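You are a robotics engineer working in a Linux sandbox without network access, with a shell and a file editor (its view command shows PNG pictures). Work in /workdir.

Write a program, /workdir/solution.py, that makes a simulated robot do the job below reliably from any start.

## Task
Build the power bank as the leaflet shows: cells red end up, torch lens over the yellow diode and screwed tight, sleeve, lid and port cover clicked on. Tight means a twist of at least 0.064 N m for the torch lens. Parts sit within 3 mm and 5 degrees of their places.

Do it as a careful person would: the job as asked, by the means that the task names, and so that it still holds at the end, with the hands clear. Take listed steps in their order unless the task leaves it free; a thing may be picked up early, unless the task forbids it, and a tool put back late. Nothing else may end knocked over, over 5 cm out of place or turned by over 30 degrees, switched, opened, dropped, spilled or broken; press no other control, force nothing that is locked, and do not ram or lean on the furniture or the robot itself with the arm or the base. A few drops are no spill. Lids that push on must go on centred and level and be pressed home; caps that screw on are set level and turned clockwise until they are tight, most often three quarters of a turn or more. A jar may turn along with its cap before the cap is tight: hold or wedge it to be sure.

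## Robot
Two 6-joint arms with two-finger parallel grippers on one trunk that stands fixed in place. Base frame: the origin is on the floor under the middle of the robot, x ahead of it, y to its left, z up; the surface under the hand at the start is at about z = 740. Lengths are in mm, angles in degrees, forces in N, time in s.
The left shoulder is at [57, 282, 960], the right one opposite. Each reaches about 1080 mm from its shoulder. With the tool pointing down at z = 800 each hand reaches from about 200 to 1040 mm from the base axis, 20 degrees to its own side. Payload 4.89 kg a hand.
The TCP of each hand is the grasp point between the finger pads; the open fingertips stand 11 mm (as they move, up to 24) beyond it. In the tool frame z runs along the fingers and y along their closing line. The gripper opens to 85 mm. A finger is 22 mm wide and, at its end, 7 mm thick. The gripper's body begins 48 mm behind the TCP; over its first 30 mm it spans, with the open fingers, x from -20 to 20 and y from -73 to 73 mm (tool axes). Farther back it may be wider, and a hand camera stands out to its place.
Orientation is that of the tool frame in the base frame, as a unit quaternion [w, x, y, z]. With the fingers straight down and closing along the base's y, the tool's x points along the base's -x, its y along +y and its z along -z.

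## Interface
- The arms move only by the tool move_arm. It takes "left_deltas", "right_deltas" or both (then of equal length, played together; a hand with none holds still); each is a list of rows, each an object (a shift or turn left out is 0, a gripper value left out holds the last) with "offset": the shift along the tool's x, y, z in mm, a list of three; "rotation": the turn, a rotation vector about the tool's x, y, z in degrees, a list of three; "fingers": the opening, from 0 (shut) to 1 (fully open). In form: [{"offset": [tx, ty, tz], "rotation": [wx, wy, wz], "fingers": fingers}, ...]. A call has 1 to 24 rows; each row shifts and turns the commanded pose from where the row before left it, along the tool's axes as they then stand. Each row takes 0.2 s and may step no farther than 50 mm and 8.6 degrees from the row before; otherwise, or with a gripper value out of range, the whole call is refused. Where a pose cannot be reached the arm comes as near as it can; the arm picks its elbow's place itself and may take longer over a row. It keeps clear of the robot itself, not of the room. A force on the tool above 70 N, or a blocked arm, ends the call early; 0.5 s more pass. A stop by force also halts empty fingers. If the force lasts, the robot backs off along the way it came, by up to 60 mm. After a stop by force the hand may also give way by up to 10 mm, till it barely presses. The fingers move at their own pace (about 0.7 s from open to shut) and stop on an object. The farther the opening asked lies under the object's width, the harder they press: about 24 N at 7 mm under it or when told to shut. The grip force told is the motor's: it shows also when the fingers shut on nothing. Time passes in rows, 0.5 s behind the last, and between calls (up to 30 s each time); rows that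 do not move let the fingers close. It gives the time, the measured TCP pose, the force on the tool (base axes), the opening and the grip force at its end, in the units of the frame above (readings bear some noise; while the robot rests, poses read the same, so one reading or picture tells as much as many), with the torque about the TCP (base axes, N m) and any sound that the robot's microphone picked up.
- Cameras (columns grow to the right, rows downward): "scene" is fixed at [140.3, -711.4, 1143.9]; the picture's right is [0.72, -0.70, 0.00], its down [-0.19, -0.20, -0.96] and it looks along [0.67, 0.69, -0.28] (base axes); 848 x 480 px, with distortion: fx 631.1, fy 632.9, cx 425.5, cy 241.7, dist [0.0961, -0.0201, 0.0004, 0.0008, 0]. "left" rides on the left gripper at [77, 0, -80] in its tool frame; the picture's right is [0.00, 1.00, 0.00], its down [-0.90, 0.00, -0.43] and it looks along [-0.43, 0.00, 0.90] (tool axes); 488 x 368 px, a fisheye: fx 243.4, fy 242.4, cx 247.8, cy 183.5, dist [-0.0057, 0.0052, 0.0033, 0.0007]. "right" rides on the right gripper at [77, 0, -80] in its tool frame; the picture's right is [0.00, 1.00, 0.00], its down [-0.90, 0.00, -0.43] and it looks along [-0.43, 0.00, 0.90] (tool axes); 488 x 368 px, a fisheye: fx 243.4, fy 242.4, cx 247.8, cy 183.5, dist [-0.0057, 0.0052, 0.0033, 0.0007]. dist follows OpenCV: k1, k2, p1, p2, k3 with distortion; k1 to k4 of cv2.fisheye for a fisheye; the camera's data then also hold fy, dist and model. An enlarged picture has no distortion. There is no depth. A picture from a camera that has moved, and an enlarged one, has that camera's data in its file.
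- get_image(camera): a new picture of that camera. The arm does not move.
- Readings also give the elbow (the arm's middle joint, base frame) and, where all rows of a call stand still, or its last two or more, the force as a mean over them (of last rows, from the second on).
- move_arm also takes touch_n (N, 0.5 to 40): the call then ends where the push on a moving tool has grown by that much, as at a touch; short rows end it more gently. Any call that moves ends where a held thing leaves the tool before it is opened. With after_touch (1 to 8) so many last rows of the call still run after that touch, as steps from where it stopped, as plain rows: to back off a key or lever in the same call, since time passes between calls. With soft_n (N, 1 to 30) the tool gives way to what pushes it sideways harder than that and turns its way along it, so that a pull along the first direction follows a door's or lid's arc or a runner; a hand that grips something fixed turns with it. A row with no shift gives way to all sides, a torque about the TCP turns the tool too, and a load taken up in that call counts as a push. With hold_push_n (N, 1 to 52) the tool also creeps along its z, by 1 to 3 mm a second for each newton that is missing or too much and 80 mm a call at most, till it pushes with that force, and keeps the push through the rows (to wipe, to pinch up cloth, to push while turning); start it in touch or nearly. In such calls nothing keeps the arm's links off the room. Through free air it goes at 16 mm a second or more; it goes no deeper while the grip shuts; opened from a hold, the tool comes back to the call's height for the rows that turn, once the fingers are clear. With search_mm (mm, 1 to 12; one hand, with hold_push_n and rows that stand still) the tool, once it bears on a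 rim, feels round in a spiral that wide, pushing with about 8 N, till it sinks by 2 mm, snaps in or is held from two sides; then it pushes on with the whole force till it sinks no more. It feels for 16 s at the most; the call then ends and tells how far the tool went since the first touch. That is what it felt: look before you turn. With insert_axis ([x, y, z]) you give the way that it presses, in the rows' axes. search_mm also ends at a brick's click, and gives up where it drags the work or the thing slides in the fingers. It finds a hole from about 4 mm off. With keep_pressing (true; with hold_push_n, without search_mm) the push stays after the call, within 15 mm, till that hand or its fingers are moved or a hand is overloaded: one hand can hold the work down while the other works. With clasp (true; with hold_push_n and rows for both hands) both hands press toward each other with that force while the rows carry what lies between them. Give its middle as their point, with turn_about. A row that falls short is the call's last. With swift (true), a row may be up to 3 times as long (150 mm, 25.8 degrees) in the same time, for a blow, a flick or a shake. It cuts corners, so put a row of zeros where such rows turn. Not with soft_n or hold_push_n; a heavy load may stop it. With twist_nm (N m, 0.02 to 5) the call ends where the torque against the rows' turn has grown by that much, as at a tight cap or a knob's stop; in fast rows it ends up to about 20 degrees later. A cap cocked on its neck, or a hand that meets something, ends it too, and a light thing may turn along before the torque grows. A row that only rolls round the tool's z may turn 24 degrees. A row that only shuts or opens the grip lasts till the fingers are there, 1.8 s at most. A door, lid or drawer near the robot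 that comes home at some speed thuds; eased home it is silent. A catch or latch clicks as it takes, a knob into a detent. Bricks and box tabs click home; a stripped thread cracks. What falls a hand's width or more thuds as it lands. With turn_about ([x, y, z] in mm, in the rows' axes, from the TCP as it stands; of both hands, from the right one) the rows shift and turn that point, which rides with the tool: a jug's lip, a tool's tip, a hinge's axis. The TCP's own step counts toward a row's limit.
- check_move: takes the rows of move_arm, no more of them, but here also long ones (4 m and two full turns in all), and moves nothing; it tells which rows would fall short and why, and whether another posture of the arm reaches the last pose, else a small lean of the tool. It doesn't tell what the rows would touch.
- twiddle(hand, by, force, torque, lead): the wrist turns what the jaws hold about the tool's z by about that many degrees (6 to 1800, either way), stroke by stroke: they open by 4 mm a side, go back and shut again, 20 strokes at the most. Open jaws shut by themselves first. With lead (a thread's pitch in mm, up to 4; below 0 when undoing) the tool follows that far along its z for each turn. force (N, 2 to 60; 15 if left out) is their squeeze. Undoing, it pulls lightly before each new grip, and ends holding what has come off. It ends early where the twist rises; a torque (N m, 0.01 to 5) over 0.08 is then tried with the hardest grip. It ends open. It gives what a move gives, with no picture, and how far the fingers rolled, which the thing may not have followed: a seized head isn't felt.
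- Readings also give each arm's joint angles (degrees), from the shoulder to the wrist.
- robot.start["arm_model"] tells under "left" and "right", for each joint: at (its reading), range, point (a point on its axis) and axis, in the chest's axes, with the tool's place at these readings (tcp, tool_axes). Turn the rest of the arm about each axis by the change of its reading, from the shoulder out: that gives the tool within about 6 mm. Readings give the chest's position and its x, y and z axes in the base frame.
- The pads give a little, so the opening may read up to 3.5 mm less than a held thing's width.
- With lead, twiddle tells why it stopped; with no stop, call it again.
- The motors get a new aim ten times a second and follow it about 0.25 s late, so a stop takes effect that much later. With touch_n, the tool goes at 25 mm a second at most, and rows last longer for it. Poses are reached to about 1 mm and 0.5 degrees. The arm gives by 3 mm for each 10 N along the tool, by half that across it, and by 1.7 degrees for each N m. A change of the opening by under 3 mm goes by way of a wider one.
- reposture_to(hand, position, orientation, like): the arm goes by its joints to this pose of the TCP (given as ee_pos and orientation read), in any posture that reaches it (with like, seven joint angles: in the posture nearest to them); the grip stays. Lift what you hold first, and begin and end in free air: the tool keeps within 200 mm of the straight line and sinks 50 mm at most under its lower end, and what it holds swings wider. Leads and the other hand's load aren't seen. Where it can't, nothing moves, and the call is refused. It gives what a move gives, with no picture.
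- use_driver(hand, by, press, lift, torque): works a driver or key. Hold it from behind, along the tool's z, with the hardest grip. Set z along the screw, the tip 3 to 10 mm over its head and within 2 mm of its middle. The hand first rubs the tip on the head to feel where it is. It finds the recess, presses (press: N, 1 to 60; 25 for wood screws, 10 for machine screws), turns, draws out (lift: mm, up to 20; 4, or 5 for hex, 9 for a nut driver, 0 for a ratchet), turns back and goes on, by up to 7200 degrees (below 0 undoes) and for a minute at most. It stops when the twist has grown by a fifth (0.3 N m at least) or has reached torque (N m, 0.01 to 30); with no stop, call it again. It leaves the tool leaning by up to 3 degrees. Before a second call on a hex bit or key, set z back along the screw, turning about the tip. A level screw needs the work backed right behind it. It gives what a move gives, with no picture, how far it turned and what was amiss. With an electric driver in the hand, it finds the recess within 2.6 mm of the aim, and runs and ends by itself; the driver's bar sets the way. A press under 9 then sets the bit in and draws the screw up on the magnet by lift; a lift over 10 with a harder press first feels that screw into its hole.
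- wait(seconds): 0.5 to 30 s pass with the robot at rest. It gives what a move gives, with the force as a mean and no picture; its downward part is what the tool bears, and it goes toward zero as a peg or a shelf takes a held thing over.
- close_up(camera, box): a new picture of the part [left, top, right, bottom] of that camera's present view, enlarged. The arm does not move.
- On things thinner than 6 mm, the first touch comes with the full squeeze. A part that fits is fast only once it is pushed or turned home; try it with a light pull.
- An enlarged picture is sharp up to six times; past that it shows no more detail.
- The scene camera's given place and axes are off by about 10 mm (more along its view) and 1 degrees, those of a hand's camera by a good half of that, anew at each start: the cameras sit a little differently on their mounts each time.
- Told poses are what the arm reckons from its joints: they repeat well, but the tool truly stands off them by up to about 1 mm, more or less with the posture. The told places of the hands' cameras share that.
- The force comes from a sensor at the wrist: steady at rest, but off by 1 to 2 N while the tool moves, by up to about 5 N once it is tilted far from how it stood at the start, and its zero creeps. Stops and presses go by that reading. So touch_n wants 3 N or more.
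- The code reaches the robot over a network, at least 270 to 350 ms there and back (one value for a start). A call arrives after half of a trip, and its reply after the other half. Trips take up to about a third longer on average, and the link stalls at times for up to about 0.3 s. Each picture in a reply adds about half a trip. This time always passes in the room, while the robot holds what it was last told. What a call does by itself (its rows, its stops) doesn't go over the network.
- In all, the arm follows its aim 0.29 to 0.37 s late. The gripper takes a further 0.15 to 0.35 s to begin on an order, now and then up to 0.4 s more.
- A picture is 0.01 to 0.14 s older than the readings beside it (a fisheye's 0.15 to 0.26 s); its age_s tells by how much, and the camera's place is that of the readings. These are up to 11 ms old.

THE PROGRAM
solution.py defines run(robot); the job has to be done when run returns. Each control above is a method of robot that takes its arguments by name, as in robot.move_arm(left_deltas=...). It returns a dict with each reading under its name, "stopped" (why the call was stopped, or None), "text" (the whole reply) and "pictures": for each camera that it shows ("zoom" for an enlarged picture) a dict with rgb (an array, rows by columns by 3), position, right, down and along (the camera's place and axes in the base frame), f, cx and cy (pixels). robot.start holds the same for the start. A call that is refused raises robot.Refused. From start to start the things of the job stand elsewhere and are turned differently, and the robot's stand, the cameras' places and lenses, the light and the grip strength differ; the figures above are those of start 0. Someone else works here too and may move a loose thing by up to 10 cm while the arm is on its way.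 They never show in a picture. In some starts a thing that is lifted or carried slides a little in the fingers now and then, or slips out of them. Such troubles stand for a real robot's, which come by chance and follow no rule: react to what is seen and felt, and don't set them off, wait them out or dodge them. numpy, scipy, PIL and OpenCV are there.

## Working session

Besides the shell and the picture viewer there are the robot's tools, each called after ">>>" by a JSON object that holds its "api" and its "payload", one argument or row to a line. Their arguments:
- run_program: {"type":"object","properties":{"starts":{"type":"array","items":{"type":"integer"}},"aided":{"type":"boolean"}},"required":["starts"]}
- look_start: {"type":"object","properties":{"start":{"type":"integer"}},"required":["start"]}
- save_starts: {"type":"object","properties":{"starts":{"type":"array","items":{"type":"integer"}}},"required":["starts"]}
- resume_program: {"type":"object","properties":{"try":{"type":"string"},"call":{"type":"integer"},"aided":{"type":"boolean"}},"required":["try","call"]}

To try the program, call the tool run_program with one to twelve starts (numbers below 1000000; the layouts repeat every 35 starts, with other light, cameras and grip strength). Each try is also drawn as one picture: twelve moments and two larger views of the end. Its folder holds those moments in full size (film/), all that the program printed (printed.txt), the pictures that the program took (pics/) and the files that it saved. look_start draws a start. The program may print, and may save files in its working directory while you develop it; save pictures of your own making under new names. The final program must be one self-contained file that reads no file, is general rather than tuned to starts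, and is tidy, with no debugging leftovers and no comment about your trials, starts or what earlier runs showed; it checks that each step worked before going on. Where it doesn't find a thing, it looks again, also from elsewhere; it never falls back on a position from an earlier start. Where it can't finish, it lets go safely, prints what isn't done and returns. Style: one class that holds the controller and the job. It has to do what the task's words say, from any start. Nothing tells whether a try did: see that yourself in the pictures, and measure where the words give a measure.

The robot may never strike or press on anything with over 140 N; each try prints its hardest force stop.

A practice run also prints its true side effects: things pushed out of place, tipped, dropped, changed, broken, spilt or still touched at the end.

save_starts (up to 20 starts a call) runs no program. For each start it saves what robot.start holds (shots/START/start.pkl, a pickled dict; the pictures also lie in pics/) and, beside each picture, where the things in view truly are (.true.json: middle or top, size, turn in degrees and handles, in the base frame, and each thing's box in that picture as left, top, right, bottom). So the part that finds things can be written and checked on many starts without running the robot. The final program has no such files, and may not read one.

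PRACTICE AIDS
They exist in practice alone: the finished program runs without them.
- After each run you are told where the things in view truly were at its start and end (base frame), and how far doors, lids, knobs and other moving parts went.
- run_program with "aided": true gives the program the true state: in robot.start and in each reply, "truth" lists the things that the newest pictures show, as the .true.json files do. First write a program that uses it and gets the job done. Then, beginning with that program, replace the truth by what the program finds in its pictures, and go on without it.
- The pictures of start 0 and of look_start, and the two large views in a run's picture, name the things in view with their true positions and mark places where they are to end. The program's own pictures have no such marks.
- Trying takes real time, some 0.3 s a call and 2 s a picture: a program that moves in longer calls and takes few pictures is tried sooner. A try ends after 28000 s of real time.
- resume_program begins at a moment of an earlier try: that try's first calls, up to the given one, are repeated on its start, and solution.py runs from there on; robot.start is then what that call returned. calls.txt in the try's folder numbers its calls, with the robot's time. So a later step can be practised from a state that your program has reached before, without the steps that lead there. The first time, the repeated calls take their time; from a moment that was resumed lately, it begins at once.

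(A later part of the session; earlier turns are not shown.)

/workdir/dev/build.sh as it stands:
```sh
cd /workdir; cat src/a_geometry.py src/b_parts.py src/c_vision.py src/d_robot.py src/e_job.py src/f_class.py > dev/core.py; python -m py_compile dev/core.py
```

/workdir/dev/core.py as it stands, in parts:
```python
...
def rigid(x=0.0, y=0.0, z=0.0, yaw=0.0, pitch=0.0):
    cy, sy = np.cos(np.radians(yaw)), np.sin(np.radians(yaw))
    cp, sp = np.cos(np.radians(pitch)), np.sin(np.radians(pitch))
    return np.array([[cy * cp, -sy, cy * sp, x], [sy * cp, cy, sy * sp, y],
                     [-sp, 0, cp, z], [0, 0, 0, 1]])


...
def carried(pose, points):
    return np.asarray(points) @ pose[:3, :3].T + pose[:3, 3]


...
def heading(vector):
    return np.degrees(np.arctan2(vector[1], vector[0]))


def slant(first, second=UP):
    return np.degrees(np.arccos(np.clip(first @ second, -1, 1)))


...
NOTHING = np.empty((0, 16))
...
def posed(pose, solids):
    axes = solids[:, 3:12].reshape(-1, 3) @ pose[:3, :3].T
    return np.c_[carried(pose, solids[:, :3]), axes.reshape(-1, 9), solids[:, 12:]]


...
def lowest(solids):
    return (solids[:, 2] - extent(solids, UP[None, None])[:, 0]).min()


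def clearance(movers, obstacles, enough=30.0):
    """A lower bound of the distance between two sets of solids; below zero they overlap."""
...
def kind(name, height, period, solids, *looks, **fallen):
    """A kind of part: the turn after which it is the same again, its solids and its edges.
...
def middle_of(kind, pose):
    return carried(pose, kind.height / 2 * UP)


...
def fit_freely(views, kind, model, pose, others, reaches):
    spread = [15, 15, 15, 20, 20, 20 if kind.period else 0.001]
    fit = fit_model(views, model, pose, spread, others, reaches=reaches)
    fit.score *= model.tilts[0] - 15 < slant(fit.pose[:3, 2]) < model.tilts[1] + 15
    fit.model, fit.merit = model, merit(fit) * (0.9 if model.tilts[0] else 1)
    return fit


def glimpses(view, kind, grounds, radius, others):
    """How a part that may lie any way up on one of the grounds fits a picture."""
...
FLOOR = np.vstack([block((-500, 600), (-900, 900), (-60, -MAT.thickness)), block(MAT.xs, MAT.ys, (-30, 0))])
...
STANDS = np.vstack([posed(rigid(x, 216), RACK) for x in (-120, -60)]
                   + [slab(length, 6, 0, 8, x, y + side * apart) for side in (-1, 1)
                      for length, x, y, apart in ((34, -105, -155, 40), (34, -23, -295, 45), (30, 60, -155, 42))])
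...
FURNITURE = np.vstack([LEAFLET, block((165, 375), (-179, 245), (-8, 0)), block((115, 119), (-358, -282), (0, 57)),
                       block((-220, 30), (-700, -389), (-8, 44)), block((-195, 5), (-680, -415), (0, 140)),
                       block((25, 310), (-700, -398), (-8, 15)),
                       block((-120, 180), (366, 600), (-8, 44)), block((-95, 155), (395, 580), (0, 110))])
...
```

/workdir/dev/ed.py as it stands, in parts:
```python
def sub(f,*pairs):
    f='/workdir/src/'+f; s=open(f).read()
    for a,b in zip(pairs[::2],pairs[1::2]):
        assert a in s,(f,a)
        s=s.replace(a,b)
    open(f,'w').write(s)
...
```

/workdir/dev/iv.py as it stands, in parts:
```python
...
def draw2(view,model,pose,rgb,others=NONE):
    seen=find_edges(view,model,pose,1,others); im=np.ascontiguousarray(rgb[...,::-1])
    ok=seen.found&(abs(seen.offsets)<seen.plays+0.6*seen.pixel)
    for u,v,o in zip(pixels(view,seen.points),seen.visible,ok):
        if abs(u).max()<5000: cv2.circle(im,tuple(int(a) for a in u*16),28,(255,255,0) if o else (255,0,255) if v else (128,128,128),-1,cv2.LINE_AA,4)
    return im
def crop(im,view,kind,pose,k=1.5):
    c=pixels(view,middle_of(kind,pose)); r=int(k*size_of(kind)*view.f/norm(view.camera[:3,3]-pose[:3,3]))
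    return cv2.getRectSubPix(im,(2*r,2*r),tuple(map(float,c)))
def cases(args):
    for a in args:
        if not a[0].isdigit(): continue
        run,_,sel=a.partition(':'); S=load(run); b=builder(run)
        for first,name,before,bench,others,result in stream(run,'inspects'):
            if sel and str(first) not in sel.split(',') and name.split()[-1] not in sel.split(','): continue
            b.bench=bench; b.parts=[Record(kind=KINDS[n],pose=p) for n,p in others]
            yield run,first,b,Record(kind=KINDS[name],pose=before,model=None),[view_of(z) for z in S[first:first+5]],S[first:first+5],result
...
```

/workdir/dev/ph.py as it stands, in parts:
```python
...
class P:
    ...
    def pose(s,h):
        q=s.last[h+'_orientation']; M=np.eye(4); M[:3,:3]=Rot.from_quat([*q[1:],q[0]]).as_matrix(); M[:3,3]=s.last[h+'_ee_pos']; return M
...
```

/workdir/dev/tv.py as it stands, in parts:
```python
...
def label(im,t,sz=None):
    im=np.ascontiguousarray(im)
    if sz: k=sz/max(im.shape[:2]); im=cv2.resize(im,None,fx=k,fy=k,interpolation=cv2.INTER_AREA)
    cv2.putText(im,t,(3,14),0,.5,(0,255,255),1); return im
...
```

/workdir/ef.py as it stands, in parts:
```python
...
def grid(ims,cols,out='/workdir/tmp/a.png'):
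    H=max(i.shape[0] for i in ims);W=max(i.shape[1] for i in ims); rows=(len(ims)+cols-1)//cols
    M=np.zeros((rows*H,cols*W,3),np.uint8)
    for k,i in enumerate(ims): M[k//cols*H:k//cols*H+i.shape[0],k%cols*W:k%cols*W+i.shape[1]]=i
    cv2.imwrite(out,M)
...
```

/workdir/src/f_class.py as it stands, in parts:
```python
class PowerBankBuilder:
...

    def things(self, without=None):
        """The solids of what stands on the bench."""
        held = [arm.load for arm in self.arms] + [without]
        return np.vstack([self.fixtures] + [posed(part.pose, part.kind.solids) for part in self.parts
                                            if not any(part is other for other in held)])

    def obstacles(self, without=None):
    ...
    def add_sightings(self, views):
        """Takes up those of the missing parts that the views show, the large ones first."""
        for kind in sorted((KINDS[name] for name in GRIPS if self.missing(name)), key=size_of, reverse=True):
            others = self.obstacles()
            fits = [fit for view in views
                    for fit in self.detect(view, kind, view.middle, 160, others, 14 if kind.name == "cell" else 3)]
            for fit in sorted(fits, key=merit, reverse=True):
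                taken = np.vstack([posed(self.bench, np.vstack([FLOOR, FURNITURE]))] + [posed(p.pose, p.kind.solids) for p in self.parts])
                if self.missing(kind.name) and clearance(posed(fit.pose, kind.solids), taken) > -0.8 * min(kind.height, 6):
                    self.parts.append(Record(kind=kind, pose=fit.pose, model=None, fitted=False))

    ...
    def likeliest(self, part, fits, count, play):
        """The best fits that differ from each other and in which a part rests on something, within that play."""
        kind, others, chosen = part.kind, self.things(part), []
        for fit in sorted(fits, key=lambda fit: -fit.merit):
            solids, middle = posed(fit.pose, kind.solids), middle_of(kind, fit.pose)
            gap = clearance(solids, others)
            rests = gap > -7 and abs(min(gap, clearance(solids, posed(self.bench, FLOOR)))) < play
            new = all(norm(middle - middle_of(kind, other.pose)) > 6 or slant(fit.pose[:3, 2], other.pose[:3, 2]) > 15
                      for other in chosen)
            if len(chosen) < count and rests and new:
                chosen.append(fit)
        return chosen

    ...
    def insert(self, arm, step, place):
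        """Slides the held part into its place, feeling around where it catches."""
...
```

View /workdir/tmp/a.png

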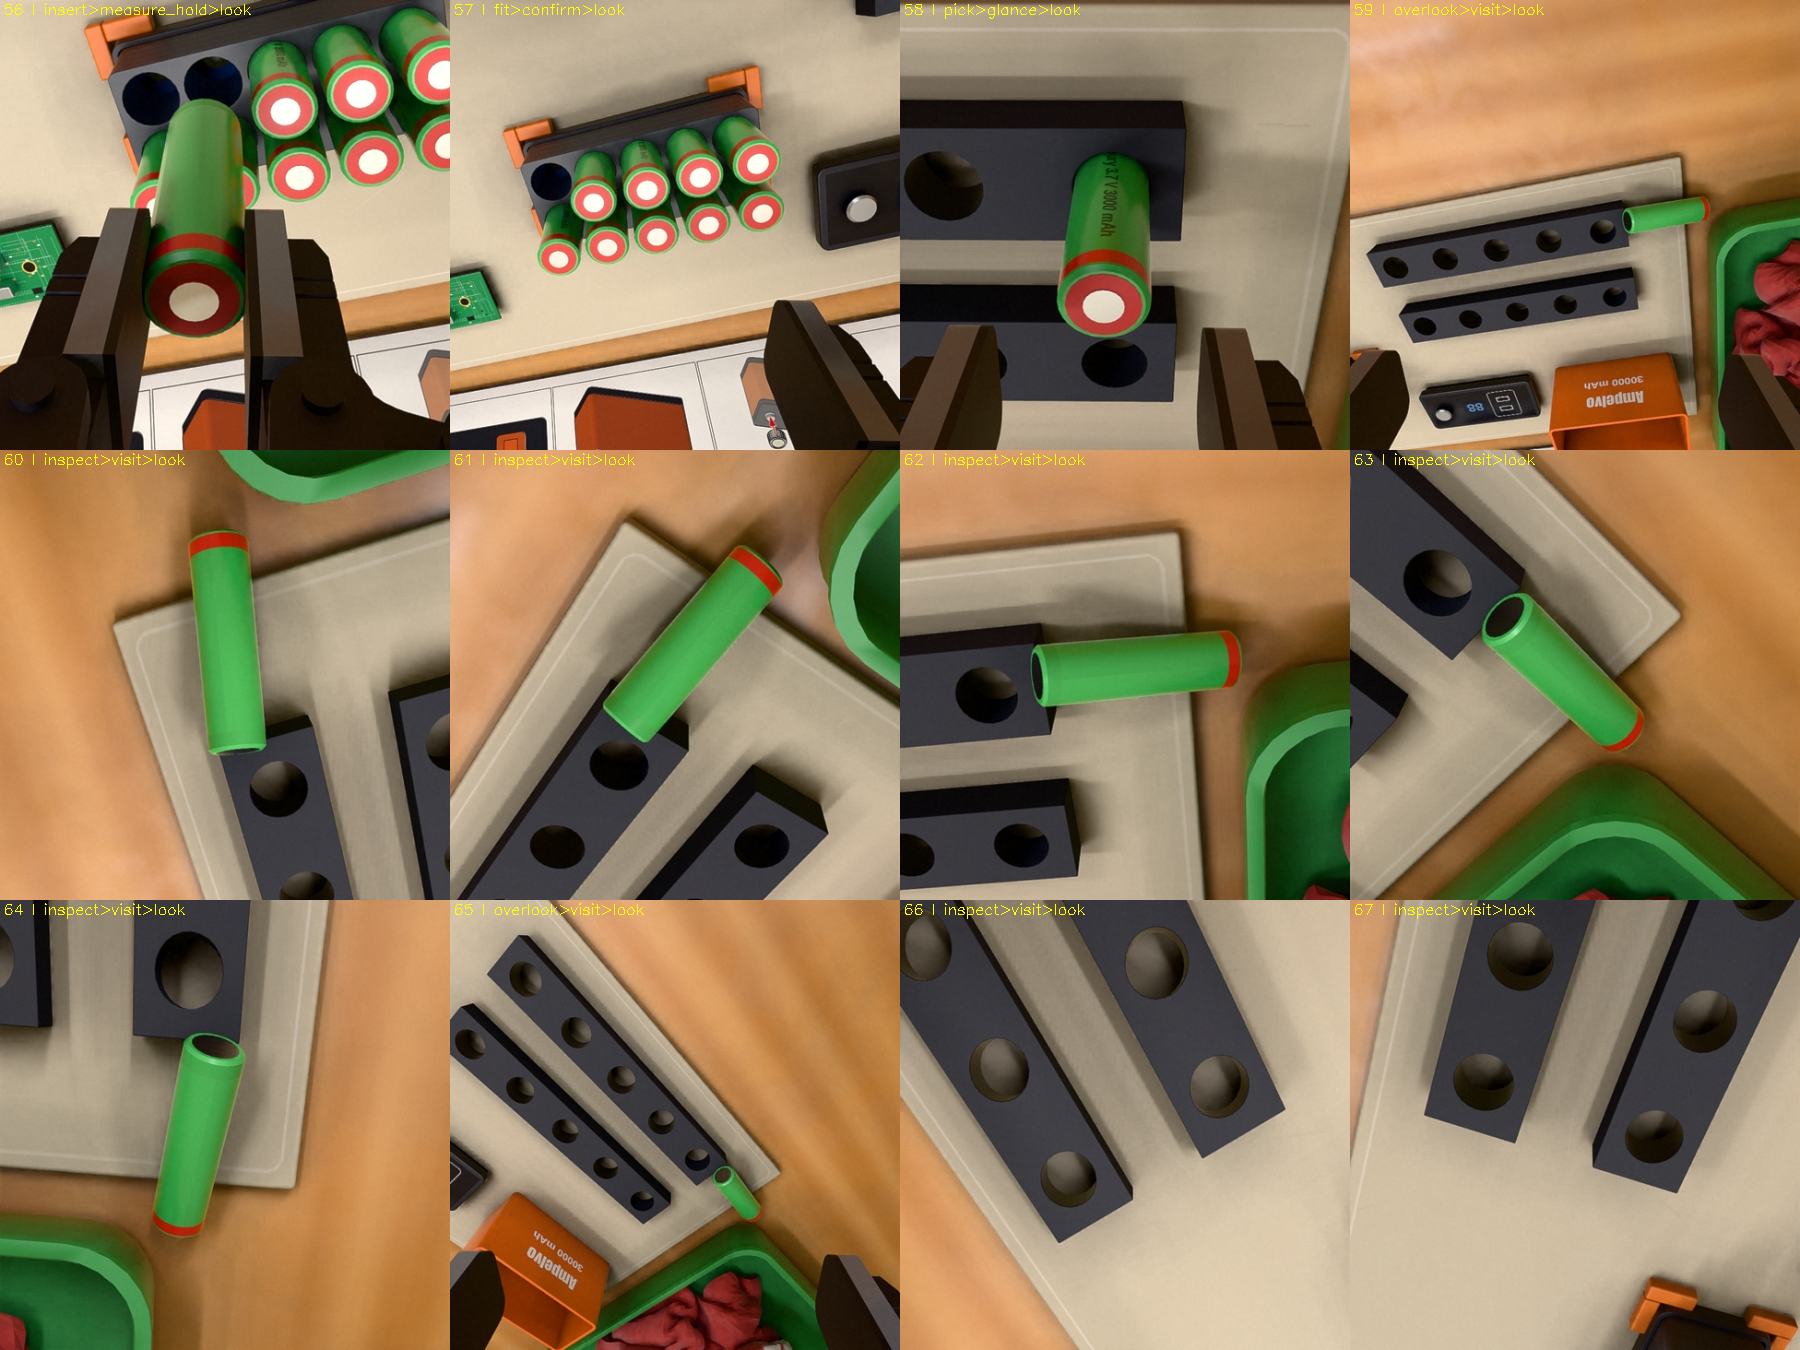

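```bash
cd /workdir/dev; cat sv.py; cat > t1.py <<'E'
from iv import *
for run,first,b,part,V,Z,result in cases(['50/73:60']):
    k=part.kind; others=b.things(part)
    middle=middle_of(k,part.pose)
    ground = rigid(*middle[:2], max(b.ground(middle), lowest(posed(part.pose, k.solids)) - 12))
    print(ground[:3,3])
    G=[fit for view in V for fit in glimpses(view, k, [ground], 25, others)]
    for f in sorted(G,key=lambda f:-f.merit)[:14]: print(middle_of(k,f.pose),heading(f.pose[:3,2]).round(),slant(f.pose[:3,2]).round(),round(f.score,2),round(f.visible,2),clearance(posed(f.pose,k.solids),others))
    starts=b.likeliest(part,G,16,20)
    print('---')
    for s in starts:
        f=fit_freely(V,k,s.model,s.pose,others,(8,6,4,3,2,1.5,1,1))
        print(middle_of(k,s.pose),slant(s.pose[:3,2]).round(),'->',middle_of(k,f.pose),heading(f.pose[:3,2]).round(),slant(f.pose[:3,2]).round(),round(f.score,2),round(f.visible,2),clearance(posed(f.pose,k.solids),others).round(1))
    p=rigid(741,354,764,80)@rigid(pitch=111)@rigid(z=-32.5)
    f=fit_freely(V,k,k.models[1],p,others,(8,6,4,3,2,1.5,1,1))
    print('true',middle_of(k,f.pose),heading(f.pose[:3,2]).round(),slant(f.pose[:3,2]).round(),round(f.score,2),round(f.visible,2),clearance(posed(f.pose,k.solids),others).round(1),clearance(posed(f.pose,k.solids),posed(b.bench,FLOOR)))
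    grid([label(crop(draw2(v,f.model,f.pose,z['rgb'],b.things(part)),v,k,f.pose,1.5),str(first),380) for v,z in zip(V,Z)],5)
E
OMP_NUM_THREADS=1 python t1.py
```

```text
"""offline survey + planner on logged runs: python dev/sv.py 28/22 ..."""
from tv import *
import re
def builder(run):
    d=rundir(run)
    if not os.path.exists(d+'/states'):
        m=re.findall(r'bench \[(.*?)\] yaw (\S+)',open(d+'/log.txt').read())[-1]; b=PowerBankBuilder.__new__(PowerBankBuilder); b.bench=rigid(*map(float,m[0].split()),float(m[1]))
        b.arms=[]; b.stack=b.bench@rigid(yaw=-90); b.jig=Record(kind=KINDS['jig'],pose=b.stack,fitted=True); b.parts=[b.jig]; b.failed_grips=[]; b.fixtures=posed(b.bench,np.vstack([STANDS,FURNITURE])); return b
    first=min(glob.glob(d+'/states/*.pkl'),key=lambda f:int(os.path.basename(f)[:-4]))
    b=PowerBankBuilder.__new__(PowerBankBuilder); vars(b).update(pickle.load(open(first,'rb')))
    b.jig.kind=KINDS['jig']; b.parts=[b.jig]; b.failed_grips=[]; b.fixtures=posed(b.bench,np.vstack([STANDS,FURNITURE])); return b
def truth_of(S):
    T={}
    for z in S:
        t=z['truth'] or []
        for x in (t if isinstance(t,list) else t.get('things',[])): T[(x['name'],tuple(x['centre']))]=x
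    return list(T.values())
NAMES={'cell':'battery cell','deep holder':'deep cell','shallow holder':'shallow cell','sleeve':'case sleeve','lid':'top lid','jig':'bottom s'}
def dry(b):
    for step in STEPS:
        kind=KINDS[step.name]; loose=sorted([p for p in b.parts if p.kind is kind and not p.fitted],key=lambda p:norm(p.pose[:3,3]-b.stack[:3,3]))
        if not loose: print('  none',step.name); continue
        t=time.time(); p=next(filter(None,(b.plan(q,same_poses(kind,b.stack@step.offset),True) for q in loose)),None); part=p.part if p else loose[0]
        if not p:
            p=next(filter(None,(b.plan(q,pl,False) for pl in b.places_aside(kind) for q in loose)),None)
            print('  relay',step.name,part.pose[:3,3],f'{time.time()-t:.1f}s',p and f"{p.arm.name} cost {p.cost:.1f} grasp {p.grasp.tool[:3,3]} z {p.grasp.tool[:3,2]} open {p.grasp.opening}")
            if p:
                part=p.part; part.pose=p.place@inv(p.grasp.tool)
                if not b.plan(part,same_poses(kind,b.stack@step.offset),True): print('  STILL NONE')
        elif p.cost>36: print('  costly',step.name,f"{p.arm.name} cost {p.cost:.1f} grasp {p.grasp.tool[:3,3]} z {p.grasp.tool[:3,2]} open {p.grasp.opening}")
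        part.pose=b.stack@step.offset; part.fitted=True
if __name__=='__main__':
  for run in sys.argv[1:]:
    b=builder(run); S=[z for z in load(run) if 'survey' in z['who']][:8]; V=[view_of(z) for z in S]; T=truth_of(S)
    for v,(x,y) in zip(V,[s[:2] for s in SURVEYS[0]]): v.middle=b.bench@rigid(x,y)
    t=time.time(); b.add_sightings(V); print('==',run,f'{time.time()-t:.0f}s','missing',[n for n in GRIPS if b.missing(n)])
    for p in b.parts[1:]:
        c=carried(p.pose,p.kind.height/2*UP); m=[x for x in T if NAMES.get(p.kind.name,p.kind.name) in x['name']]
        e=min([norm((c-x['centre'])[:2]) for x in m],default=None)
        if e is None or e>2: print('  ',p.kind.name,desc(p.pose),'err',e)
    dry(b)
[735.1  347.23 748.  ]
[741.47 354.12 761.67] 81.0 108.0 0.93 0.71 -10.036724444881543
[740.95 353.74 767.8 ] 81.0 117.0 0.92 0.65 -9.428711335366529
[740.95 353.74 767.8 ] 81.0 117.0 0.92 0.65 -9.42871133535084
[743.06 350.76 758.91] -100.0 69.0 0.67 0.76 -11.925330958599034
[760.27 368.86 711.34] 94.0 83.0 0.71 0.58 15.783385632640638
[741.31 348.73 759.87] -99.0 69.0 0.61 0.85 -9.991607094293585
[741.59 351.74 762.64] -103.0 62.0 0.6 0.89 -11.875496640717017
[740.84 350.87 785.42] 78.0 56.0 0.56 1.0 -4.31134765372822
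[740.94 329.85 755.37] -19.0 165.0 0.62 0.64 -7.0997778024900615
[740.94 329.85 755.37] -19.0 165.0 0.62 0.64 -7.099777802618515
[732.45 346.91 792.19] 103.0 43.0 0.52 1.0 -2.1311445837365284
[740.46 352.05 763.73] -100.0 63.0 0.53 0.89 -9.208138018609247
[730.49 350.47 788.24] -114.0 46.0 0.51 0.91 -3.6501415189352713
[738.12 340.   776.96] -101.0 47.0 0.43 1.0 1.8136933446932915
---
[740.84 350.87 785.42] 56.0 -> [740.63 353.28 764.62] 80.0 110.0 0.93 0.71 -9.4
[732.45 346.91 792.19] 43.0 -> [741.45 357.66 762.75] 80.0 110.0 0.65 0.68 -10.4
[730.49 350.47 788.24] 46.0 -> [740.92 354.59 763.86] -100.0 71.0 0.5 0.86 -9.8
[738.12 340.   776.96] 47.0 -> [739.65 347.21 766.53] -100.0 69.0 0.5 0.91 -8.5
[723.75 361.59 801.28] 54.0 -> [738.44 353.79 770.58] 90.0 84.0 0.4 0.87 -5.9
[723.15 332.66 820.37] 19.0 -> [721.92 331.61 824.67] 141.0 19.0 0.09 1.0 24.1
[724.41 352.69 805.98] 41.0 -> [737.74 354.13 772.43] 91.0 81.0 0.34 0.97 -5.5
[742.67 352.3  793.45] 58.0 -> [740.96 353.08 769.37] 79.0 81.0 0.47 0.77 -10.8
[719.09 369.15 787.64] 38.0 -> [721.78 370.2  767.87] 56.0 32.0 0.08 1.0 5.2
[729.24 346.25 802.93] 24.0 -> [742.92 365.92 759.52] 80.0 110.0 0.59 0.63 -11.9
[738.83 343.4  798.21] 156.0 -> [738.09 336.42 782.81] -104.0 154.0 0.22 0.78 -12.7
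[737.4 349.  796.5] 32.0 -> [739.99 348.1  777.33] -99.0 40.0 0.08 1.0 -4.2
[740.35 329.57 778.5 ] 39.0 -> [735.71 323.74 775.42] -99.0 70.0 0.0 1.0 -3.3
[727.8  326.78 793.03] 42.0 -> [727.78 326.94 790.  ] -54.0 42.0 0.08 1.0 6.6
[767.8  378.13 684.94] 71.0 -> [740.92 354.59 763.83] -100.0 70.0 0.5 0.86 -9.8
[747.1  361.97 829.86] 37.0 -> [746.1  359.11 829.91] 69.0 41.0 0.07 0.71 19.3
true [740.63 353.28 764.6 ] 80.0 110.0 0.93 0.71 -9.5 5.068750739926756
```

```bash
cd /workdir/dev; cat > t2.py <<'E'
from iv import *
for run,first,b,part,V,Z,result in cases(['50/73:60']):
    k=part.kind
    p=rigid(740.6,353.3,764.6,80)@rigid(pitch=110)@rigid(z=-32.5)
    print(carried(inv(b.bench),[middle_of(k,p),p[:3,3],carried(p,65*UP)]))
    print('stands',clearance(posed(p,k.solids),posed(b.bench,STANDS)),'furn',[round(clearance(posed(p,k.solids),posed(b.bench,f[None])),1) for f in FURNITURE])
E
OMP_NUM_THREADS=1 python t2.py; cd ..; for d in runs/0{2[5-9],3,4,5}*; do n=$(grep -c "left the fingers" $d/log.txt 2>/dev/null); t=$(grep -c "test" $d/log.txt 2>/dev/null); echo "$d slips=$n test=$t $(grep -h 'left the fingers' $d/log.txt 2>/dev/null| sed 's/.*the \(.*\) left the.*/\1/' | tr '\n' ',') $(tail -1 $d/printed.txt 2>/dev/null | cut -c1-60)"; done | awk '$3=="test=0"' ; cat dev/mode_drops.py
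```

```text
[[-124.55  348.     16.6 ]
 [-129.84  317.92   27.72]
 [-119.26  378.08    5.48]]
stands -3.176929166638292 furn [30.0, 30.0, 30.0, 30.0, 30.0, 30.0, np.float64(-9.6), np.float64(17.8)]
runs/025_start0 slips=0 test=0  calls 298 pics 82 real s 1076 cpu 53
runs/026_start0 slips=0 test=0  KeyError: 'right'
runs/027_start0 slips=0 test=0  calls 543 pics 65 real s 987 cpu 11
runs/028_start1 slips=1 test=0 sleeve, calls 327 pics 115 real s 631 cpu 64
runs/028_start10 slips=0 test=0  calls 251 pics 76 real s 530 cpu 55
runs/028_start22 slips=0 test=0  calls 89 pics 37 real s 231 cpu 59
runs/028_start7 slips=0 test=0  calls 297 pics 85 real s 738 cpu 55
runs/029_start11 slips=0 test=0  calls 448 pics 117 real s 1392 cpu 56
runs/029_start14 slips=0 test=0  calls 35 pics 15 real s 61 cpu 2
runs/029_start2 slips=1 test=0 sleeve, calls 451 pics 119 real s 1311 cpu 52
runs/029_start22 slips=0 test=0  calls 447 pics 117 real s 1411 cpu 54
runs/029_start3 slips=1 test=0 cell, calls 310 pics 114 real s 691 cpu 68
runs/029_start4 slips=2 test=0 cell,cell, calls 897 pics 388 real s 1846 cpu 172
runs/029_start5 slips=3 test=0 minus plate,cell,cell, calls 900 pics 389 real s 2424 cpu 176
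runs/029_start6 slips=0 test=0  calls 485 pics 128 real s 1372 cpu 54
runs/030_start22 slips=0 test=0  calls 317 pics 4 real s 66 cpu 2
runs/033_start0 slips=0 test=0  calls 462 pics 177 real s 1650 cpu 390
runs/034_start13 slips=0 test=0  calls 57 pics 24 real s 136 cpu 36
runs/035_start13 slips=0 test=0  calls 243 pics 51 real s 431 cpu 48
runs/036_start13 slips=0 test=0  calls 198 pics 54 real s 506 cpu 45
runs/036_start17 slips=0 test=0  calls 201 pics 54 real s 515 cpu 44
runs/036_start9 slips=0 test=0  calls 196 pics 53 real s 526 cpu 42
runs/037_start0 slips=0 test=0  calls 364 pics 128 real s 1383 cpu 515
runs/038_start21 slips=0 test=0  calls 161 pics 18 real s 274 cpu 71
runs/039_start21 slips=0 test=0  calls 149 pics 18 real s 165 cpu 53
runs/041_start50 slips=0 test=0  calls 328 pics 87 real s 1226 cpu 75
runs/041_start51 slips=1 test=0 cell, calls 373 pics 102 real s 1352 cpu 109
runs/041_start52 slips=2 test=0 deep holder,lid, calls 423 pics 120 real s 1727 cpu 295
runs/041_start53 slips=0 test=0  calls 359 pics 94 real s 1273 cpu 71
runs/041_start54 slips=3 test=0 cell,shallow holder,sleeve, calls 467 pics 143 real s 1939 cpu 438
runs/041_start55 slips=0 test=0  calls 302 pics 86 real s 1132 cpu 71
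runs/041_start56 slips=0 test=0  calls 349 pics 87 real s 1385 cpu 70
runs/041_start57 slips=0 test=0  calls 349 pics 99 real s 1262 cpu 98
runs/041_start58 slips=0 test=0  calls 322 pics 88 real s 1221 cpu 70
runs/041_start59 slips=0 test=0  calls 318 pics 88 real s 1185 cpu 71
runs/041_start60 slips=0 test=0  calls 331 pics 93 real s 1296 cpu 146
runs/041_start61 slips=0 test=0  calls 335 pics 87 real s 1282 cpu 69
runs/042_start17 slips=0 test=0  calls 689 pics 0 real s 37 cpu 1
runs/043_start17 slips=0 test=0  calls 710 pics 0 real s 130 cpu 1
runs/044_start17 slips=0 test=0  calls 685 pics 0 real s 31 cpu 1
runs/045_start17 slips=0 test=0  calls 803 pics 0 real s 583 cpu 1
runs/046_start17 slips=0 test=0  calls 699 pics 1 real s 84 cpu 1
runs/047_start17 slips=0 test=0  calls 763 pics 0 real s 251 cpu 1
runs/048_start56 slips=0 test=0  calls 280 pics 0 real s 28 cpu 1
runs/049_start56 slips=0 test=0  calls 293 pics 0 real s 190 cpu 1
runs/050_start62 slips=0 test=0  calls 395 pics 87 real s 1245 cpu 61
runs/050_start63 slips=0 test=0  calls 352 pics 101 real s 1315 cpu 169
runs/050_start64 slips=3 test=0 plus plate,plus plate,circuit board, calls 645 pics 230 real s 2357 cpu 468
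runs/050_start65 slips=1 test=0 cell, calls 437 pics 101 real s 1489 cpu 122
runs/050_start66 slips=0 test=0  calls 326 pics 88 real s 1045 cpu 62
runs/050_start67 slips=0 test=0  calls 335 pics 93 real s 1198 cpu 134
runs/050_start68 slips=0 test=0  calls 396 pics 87 real s 1283 cpu 59
runs/050_start69 slips=2 test=0 deep holder,cell, calls 350 pics 100 real s 1252 cpu 134
runs/050_start70 slips=0 test=0  calls 316 pics 86 real s 989 cpu 57
runs/050_start71 slips=2 test=0 cell,cell, calls 623 pics 259 real s 2602 cpu 921
runs/050_start72 slips=0 test=0  calls 309 pics 86 real s 979 cpu 57
runs/050_start73 slips=1 test=0 cell, calls 823 pics 356 real s 3208 cpu 1121
def sab(part):
    key=b.steps_done; n=done.get(key,0); p=P.get(part.kind.name,P['other'])
    hit=spy.rng.random()<(p[n] if n<len(p) else 0); done[key]=n+1 if hit else 9
    return hit
done={}; spy.sabotage=sab
b.build()
```

```bash
cd /workdir; cat dev/wrap.py; cat dev/wrapper_solution.py; grep -B12 -A3 "left the fingers" runs/050_start71/log.txt | cut -c1-330
```

```text
"""dev wrapper: logs calls, views, fits and states"""
import sys,pickle,time,traceback,os,importlib,copy
sys.path.insert(0,'/workdir/dev')
import numpy as np, cv2
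import core
from core import *
np.set_printoptions(suppress=True,linewidth=200,precision=2)
def desc(T): return 'None' if T is None else f"{T[:3,3]} yaw {heading(T[:3,0]):.1f} tilt {slant(T[:3,2]):.1f}"
NAMES={'cell':'battery cell','deep holder':'deep cell','shallow holder':'shallow cell','sleeve':'case sleeve','lid':'top lid','jig':'bottom s'}
class Spy:
    def __init__(s,robot,n=0):
        s.r=robot; s.start=robot.start; s.Refused=robot.Refused; s.n=n; s.pics=0; s.log=open('log.txt','w',buffering=1); s.owner=None; s.t0=time.time(); s.truth=None; s.sabotage=lambda part:False; s.rng=np.random.default_rng()
    def __getattr__(s,name):
        f=getattr(s.r,name)
        def g(**kw):
            who='>'.join([fr.name for fr in traceback.extract_stack()[:-1] if fr.filename.endswith('core.py') and fr.name not in('call','run','build','carry_out','attempt','move','<listcomp>')][-3:])
            arm=name=='move_arm' and [a for a in s.owner.arms if a.name+'_deltas' in kw][0]
            if arm and arm.load and who.endswith('travel') and s.sabotage(arm.load):
                rows=kw[arm.name+'_deltas']; k=min(len(rows)-1,int(s.rng.choice([1,2,2,3,3,4,5,7])))
                rows=[dict(x) for x in rows[:k+3]]; rows[k]['fingers']=min(1,(arm.load.width+8)/85)
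                f(**{arm.name+'_deltas':rows}); s.n+=1; print('    DROPPED',arm.load.kind.name,'row',k,file=s.log); print('(test drop',arm.load.kind.name,k,')')
                r=dict(f(**{arm.name+'_deltas':[{'fingers':0}]})); r['stopped']='test drop'; s.n+=1
            else:
                r=f(**kw); s.n+=1
            if name=='close_up':
                z=dict(r['pictures']['zoom']); h=kw['camera']; z['jpg']=cv2.imencode('.png',z.pop('rgb'))[1]; z.update(hand=h,who=who,call=s.n,truth=r.get('truth')); s.truth=r.get('truth')
                b=s.owner; arm=[a for a in b.arms if a.name==h][0]; z.update(tool=b.tool_pose(arm),w=b.opening(arm),mount=arm.mount.copy())
                pickle.dump(z,open('shots.stream','ab')); print(f'{s.n} pic#{s.pics} {h} {who}',file=s.log); s.pics+=1
            else:
                h=kw.get('hand') or ('left' if 'left_deltas' in kw else 'right')
                ex={k:v for k,v in r.items() if not k.startswith(('left_','right_','chest','stopped in')) and 'joints allow' not in k and k not in ('time','stopped','text','pictures','truth')}
                st=r['stopped'] or ''; st='TOUCH' if 'as was asked' in st and 'hand on' not in st else st
                print(f"{s.n} t{r['time']:.0f}/{time.time()-s.t0:.0f} {h[0]} {who} n{len(kw.get(h+'_deltas',[]))} at {r[h+'_ee_pos']} F {r[h+'_wrist_force']} Tz {r[h+'_ft_torque'][2]} w {r[h+'_grip_width']}",st,ex or '',file=s.log)
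            return r
        return g
class Dev(core.PowerBankBuilder):
    def say(s,*a): print('   ',*a,file=s.robot.log)
    def look(s,*a):
        v=super().look(*a); v.n=s.robot.pics-1; v.truth=s.robot.truth; return v
    def true_of(s,view,kind,pose):
        T=getattr(view,'truth',None) or []; T=T if isinstance(T,list) else T.get('things',[])
        c=carried(pose,kind.height/2*UP); T=[t for t in T if NAMES.get(kind.name,kind.name) in t['name']]
        if not T: return ''
        t=min(T,key=lambda t:norm(c-t['centre'])); return f"| mid {c.round(1)} true {t['centre']} {t['yaw']} {t['tilt']}"
    def measure(s,view,kind,guess,spread,others,*a,**k):
        r=super().measure(view,kind,guess,spread,others,*a,**k)
        pickle.dump(('measure',view.n,kind.name,guess,spread,others,a,r),open('fits.stream','ab'))
        s.say('measure',kind.name,desc(r),'' if r is None else f"d {(inv(guess)@r)[:3,3]} {turn_between(guess,r)} sc {LAST.get(id(r),0):.2f}",s.true_of(view,kind,guess if r is None else r)); return r
    def detect(s,view,kind,guess,radius,others,*a):
        r=super().detect(view,kind,guess,radius,others,*a)
        pickle.dump(('detect',view.n,kind.name,guess,radius,others,a,[f.pose for f in r]),open('fits.stream','ab'))
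        if radius<100: s.say('detect',kind.name,[f'{desc(f.pose)} sc {f.score:.2f}' for f in r[:1]],s.true_of(view,kind,r[0].pose if r else guess))
        return r
    def inspect(s,arm,part):
        before=part.pose; t=time.process_time(); others=s.things(part); r=super().inspect(arm,part); f=LASTFIT[0]
        pickle.dump((s.robot.pics-5,part.kind.name,before,s.bench,[(p.kind.name,p.pose) for p in s.parts if p is not part],part.pose if r else None),open('inspects.stream','ab'))
        s.say('INSPECT',part.kind.name,'pics',s.robot.pics-5,'from',middle_of(part.kind,before),'->',r,f and f"{desc(f.pose)} sc {f.score:.2f} vis {f.visible:.2f} {f.model.tilts}",r and desc(part.pose),s.true_of(Record(truth=s.robot.truth),part.kind,part.pose),f'{time.process_time()-t:.0f}s'); return r
    def examine(s,views,part):
        LASTFIT[0]=super().examine(views,part); return LASTFIT[0]
    def likeliest(s,part,fits,count,play):
        r=super().likeliest(part,fits,count,play)
        if count==2: s.say('candidates',[f"{middle_of(part.kind,f.pose).round()} tilt {slant(f.pose[:3,2]):.0f} sc {f.score:.2f}" for f in r])
        return r
    def glance(s,arm,part):
        before=part.pose; r=super().glance(arm,part)
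        if part.model or not r: s.say('glance',r,'moved',middle_of(part.kind,part.pose)-middle_of(part.kind,before),turn_between(before,part.pose),'sc',round(LAST['score'],2),s.true_of(Record(truth=s.robot.truth),part.kind,part.pose))
        return r
    def search(s,kind,spots):
        pickle.dump((s.robot.pics,kind.name,spots,s.bench,[(p.kind.name,p.pose) for p in s.parts]),open('searches.stream','ab')); s.say('SEARCH',kind.name,len(spots),np.round(spots[0])); super().search(kind,spots); s.say('SEARCH END missing',s.missing(kind.name))
    def add_sightings(s,views):
        n=len(s.parts); super().add_sightings(views)
        for p in s.parts[n:]: s.say('found',p.kind.name,desc(p.pose))
    def plan(s,part,*a):
        t=time.process_time(); p=super().plan(part,*a)
        s.say('plan','fit' if a[1] else f'aside{slant(a[0][0][:3,2]):.0f}',part.kind.name,desc(part.pose),f'{time.process_time()-t:.1f}s',p and f"{p.arm.name} cost {p.cost:.1f} grasp {p.grasp.tool[:3,3]} tilt {slant(-p.grasp.tool[:3,2]):.0f} open {p.grasp.opening} rolls {posture(p.arm,p.pick).roll:.0f} {posture(p.arm,p.place).roll:.0f}"); return p
    def lower(s,arm,pose,*a,**k):
        r=super().lower(arm,pose,*a,**k); t=s.tool_pose(arm); s.say('lowered',r,'off',t[:3,3]-pose[:3,3],turn_between(pose,t),f'slack {posture(arm,pose).slack:.0f}'); return r
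    def calibrate(s,arm):
        super().calibrate(arm); s.say('mount',arm.name,arm.mount[:3,3],turn_between(np.eye(4),arm.mount),'bench',desc(s.bench))
    def save(s):
        os.makedirs('states',exist_ok=True); pickle.dump({k:v for k,v in vars(s).items() if k not in('robot',)},open(f'states/{s.robot.n}.pkl','wb'))
    def carry_out(s,step):
        s.save(); s.say(f'===== STEP {s.steps_done} {step.name} at call {s.robot.n} real {time.time()-s.robot.t0:.0f}'); super().carry_out(step)
    def attempt(s,step):
        s.save(); s.say('attempt at call',s.robot.n)
        try: return super().attempt(step)
        except (InterruptedError,RuntimeError) as e: s.say('TROUBLE',e); raise
LAST={}
_fit=core.fit_model
def fit_logged(*a,**k):
    r=_fit(*a,**k); LAST[id(r.pose)]=LAST['score']=r.score; return r
core.fit_model=fit_logged
LASTFIT=[None]
def make(robot,state=None):
    if state is None:
        spy=Spy(robot); b=Dev(spy)
    else:
        spy=Spy(robot,int(os.path.basename(state)[:-4])); b=Dev.__new__(Dev); vars(b).update(pickle.load(open(state,'rb'))); b.robot=spy
        for p in b.parts: 
            p.kind=KINDS[p.kind.name]
    spy.owner=b; return b,spy
def main(robot):
    state=None
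    if 'right' not in (robot.start.get('pictures') or {}): state=open('/workdir/dev/resume.txt').read().strip()
    b,spy=make(robot,state)
    try:
        mode=open('/workdir/dev/mode.py').read(); env=dict(globals(),b=b,spy=spy); exec(mode,env)
    except Exception: traceback.print_exc(file=sys.stdout); traceback.print_exc(file=spy.log)
    print('calls',spy.n,'pics',spy.pics,'real s',round(time.time()-spy.t0),'cpu',round(time.process_time()))
import sys; sys.path.insert(0,'/workdir/dev')
import wrap
def run(robot):
    wrap.main(robot)
    attempt at call 76
    plan fit cell [804.87  86.86 747.99] yaw -0.0 tilt 0.0 0.2s right cost 23.2 grasp [-3.4   0.   74.69] tilt 8 open 34 rolls 20 12
77 t218/359 r fit>sight_stack>travel n13 at [873.6, -4.2, 888.5] F [0.0, -1.2, -1.2] Tz 0.02 w 85.3  
78 pic#30 right fit>sight_stack>look
    measure deep holder [864.6  -45.4  754.77] yaw -90.1 tilt 0.2 d [-0.34 -0.67  0.77] [-0.2  -0.03 -0.01] sc 0.97 | mid [864.7 -45.4 769.8] true [865.0, -45.0, 769.0] -90.0 0
79 t223/362 r fit>pick>travel n8 at [802.7, 84.7, 854.6] F [0.5, -1.6, -0.2] Tz 0.03 w 34.0  
80 pic#31 right pick>glance>look
    detect cell ['[805.01  85.84 747.99] yaw -0.0 tilt 0.0 sc 1.00'] | mid [805.   85.8 780.5] true [805.0, 87.0, 780.0] -27.0 0
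81 t226/366 r fit>pick>lower n9 at [803.1, 83.5, 822.2] F [-0.9, -0.1, 0.9] Tz -0.01 w 34.0  
    lowered True off [ 0.49  0.07 -0.49] [0.19 0.12 0.33] slack 57
82 t228/367 r fit>pick>grip n1 at [803.1, 83.5, 822.4] F [-0.2, -0.6, 0.9] Tz 0.01 w 18.1  
83 t230/369 r fit>travel n10 at [807.8, 76.0, 905.4] F [-0.8, 0.6, 0.6] Tz -0.03 w 0.0 stopped in row 7 (right hand): the held thing left the tool; the commanded pose is now the measured one 
    TROUBLE the cell left the fingers
    SEARCH cell 3 [-59. 126.   0.]
84 t235/373 r visit>travel>travel n20 at [460.8, -399.9, 1018.8] F [0.2, -0.2, 0.5] Tz -0.01 w 0.0  
85 t239/376 l overlook>visit>travel n15 at [755.2, 103.9, 973.6] F [0.0, 0.0, -0.3] Tz 0.0 w 85.3  
--
    measure cell [853.53 -66.21 753.85] yaw -29.2 tilt 0.1 d [ 0.67 -0.62 -0.15] [-0.06  0.    0.  ] sc 1.00 | mid [853.5 -66.2 786.3] true [854.0, -66.0, 786.0] 119.0 0
    ===== STEP 11 cell at call 199 real 639
    attempt at call 199
    plan fit cell [744.36 254.61 747.99] yaw -0.0 tilt 0.0 0.1s left cost 20.4 grasp [-3.4   0.   74.69] tilt 8 open 34 rolls 3 -5
    measure deep holder [864.09 -44.39 754.6 ] yaw -89.7 tilt 0.2 d [0.61 0.46 0.6 ] [-0.16  0.18 -0.5 ] sc 0.90 | mid [864.1 -44.4 769.6] true [864.0, -44.0, 769.0] -90.0 0
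200 t533/642 l fit>pick>travel n14 at [740.9, 254.5, 855.1] F [-0.1, -0.2, 0.1] Tz 0.01 w 34.0  
201 pic#66 left pick>glance>look
    detect cell ['[745.35 255.03 747.99] yaw -0.0 tilt 0.0 sc 1.00'] | mid [745.4 255.  780.5] true [745.0, 255.0, 780.0] -90.0 0
202 t536/645 l fit>pick>lower n9 at [741.8, 254.9, 822.8] F [0.2, 0.1, -0.2] Tz -0.01 w 34.0  
    lowered True off [-0.16 -0.14  0.12] [-0.   -0.03 -0.  ] slack 253
203 t538/647 l fit>pick>grip n1 at [741.7, 254.9, 822.8] F [0.3, 0.2, -0.1] Tz -0.01 w 18.5  
204 t541/650 l fit>travel n16 at [788.5, 106.4, 908.3] F [-0.5, 1.3, -0.1] Tz -0.02 w 0.0 stopped in row 11 (left hand): the held thing left the tool; the commanded pose is now the measured one 
    TROUBLE the cell left the fingers
    SEARCH cell 3 [-98. 226.   0.]
205 t545/652 l overlook>visit>travel n9 at [711.6, 200.9, 973.4] F [0.6, 0.3, -0.2] Tz -0.01 w 85.3  {'heard': 'thud, thud, thud'}
206 pic#67 left overlook>visit>look
```

```bash
cd /workdir; cat > tmp/e1.py <<'E'
import sys; sys.path.insert(0,'/workdir/dev')
from ed import *
sub('f_class',
'''        kind, others, chosen = part.kind, self.things(part), []
        for fit in sorted(fits, key=lambda fit: -fit.merit):
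            solids, middle = posed(fit.pose, kind.solids), middle_of(kind, fit.pose)
            gap = clearance(solids, others)
            rests = gap > -7 and abs(min(gap, clearance(solids, posed(self.bench, FLOOR)))) < play
''',
'''        kind, chosen = part.kind, []
        others = np.vstack([posed(self.bench, STANDS), self.solids_of_parts(part)])
        for fit in sorted(fits, key=lambda fit: -fit.merit):
            solids, middle = posed(fit.pose, kind.solids), middle_of(kind, fit.pose)
            gap = clearance(solids, others)
            floor, furniture = (clearance(solids, posed(self.bench, fixed)) for fixed in (FLOOR, FURNITURE))
            rests = gap > -7 and floor > -play and furniture > -25 and min(gap, floor, furniture) < play
''',
'''    def things(self, without=None):
        """The solids of what stands on the bench."""
        held = [arm.load for arm in self.arms] + [without]
        return np.vstack([self.fixtures] + [posed(part.pose, part.kind.solids) for part in self.parts
                                            if not any(part is other for other in held)])
''',
'''    def solids_of_parts(self, without=None):
        held = [arm.load for arm in self.arms] + [without]
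        return np.vstack([NOTHING] + [posed(part.pose, part.kind.solids) for part in self.parts
                                      if not any(part is other for other in held)])

    def things(self, without=None):
        """The solids of what stands on the bench."""
        return np.vstack([self.fixtures, self.solids_of_parts(without)])
''',
'''                taken = np.vstack([posed(self.bench, np.vstack([FLOOR, FURNITURE]))] + [posed(p.pose, p.kind.solids) for p in self.parts])
''','''                taken = np.vstack([posed(self.bench, np.vstack([FLOOR, FURNITURE])), self.solids_of_parts()])
''')
E
cat dev/ed.py; python tmp/e1.py; sh dev/build.sh; cd dev; OMP_NUM_THREADS=1 python iv.py 50/73:60,103,108,173,178; cd ..; grep "===== STEP" runs/050_start66/log.txt | head -8; ls runs/050_start66/states
```

```text
def sub(f,*pairs):
    f='/workdir/src/'+f; s=open(f).read()
    for a,b in zip(pairs[::2],pairs[1::2]):
        assert a in s,(f,a)
        s=s.replace(a,b)
    open(f,'w').write(s)
def redef(f,name,text):
    import re
    f='/workdir/src/'+f; s=open(f).read()
    m=re.search(r'^( *)def '+name+r'\(',s,re.M); ind=m.group(1)
    e=re.compile(r'^\n*'+r' {0,%d}[^ \n)\]]'%len(ind),re.M).search(s,s.index('\n',m.start())+1)
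    end=e.start() if e else len(s)
    open(f,'w').write(s[:m.start()]+text.strip('\n')+'\n'+s[end:] if text.strip() else s[:m.start()]+s[end:].lstrip('\n'))
50/73 60 cell mid [738.44 353.79 770.58] yaw 139 tilt 84 sc 0.60 vis 0.87 (10, 180) | was None 7s
50/73 103 cell mid [740.24 354.5  765.57] yaw 75 tilt 88 sc 0.71 vis 0.78 (10, 180) | was [740.24 354.5  765.57] tilt 88 7s
50/73 173 cell mid [730.93 342.41 792.55] yaw 143 tilt 31 sc 0.25 vis 0.92 (10, 180) | was None 8s
50/73 178 cell mid [729.68 349.12 793.37] yaw 113 tilt 32 sc 0.23 vis 1.00 (10, 180) | was None 7s
    ===== STEP 0 minus plate at call 51 real 292
    ===== STEP 1 deep holder at call 65 real 335
    ===== STEP 2 cell at call 76 real 360
    ===== STEP 3 cell at call 89 real 383
    ===== STEP 4 cell at call 100 real 405
    ===== STEP 5 cell at call 111 real 426
    ===== STEP 6 cell at call 122 real 453
    ===== STEP 7 cell at call 133 real 475
100.pkl
111.pkl
122.pkl
133.pkl
144.pkl
155.pkl
166.pkl
177.pkl
188.pkl
201.pkl
212.pkl
223.pkl
232.pkl
251.pkl
261.pkl
282.pkl
306.pkl
51.pkl
65.pkl
76.pkl
89.pklTraceback (most recent call last):
  File "/workdir/tmp/e1.py", line 3, in <module>
    sub('f_class',
    ~~~^^^^^^^^^^^
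    '''        kind, others, chosen = part.kind, self.things(part), []
    ^^^^^^^^^^^^^^^^^^^^^^^^^^^^^^^^^^^^^^^^^^^^^^^^^^^^^^^^^^^^^^^^^^
    ...<29 lines>...
    ''','''                taken = np.vstack([posed(self.bench, np.vstack([FLOOR, FURNITURE])), self.solids_of_parts()])
    ^^^^^^^^^^^^^^^^^^^^^^^^^^^^^^^^^^^^^^^^^^^^^^^^^^^^^^^^^^^^^^^^^^^^^^^^^^^^^^^^^^^^^^^^^^^^^^^^^^^^^^^^^^^^^^^^^^^^
    ''')
    ^^^^
  File "/workdir/dev/ed.py", line 2, in sub
    f='/workdir/src/'+f; s=open(f).read()
                           ~~~~^^^
FileNotFoundError: [Errno 2] No such file or directory: '/workdir/src/f_class'
```

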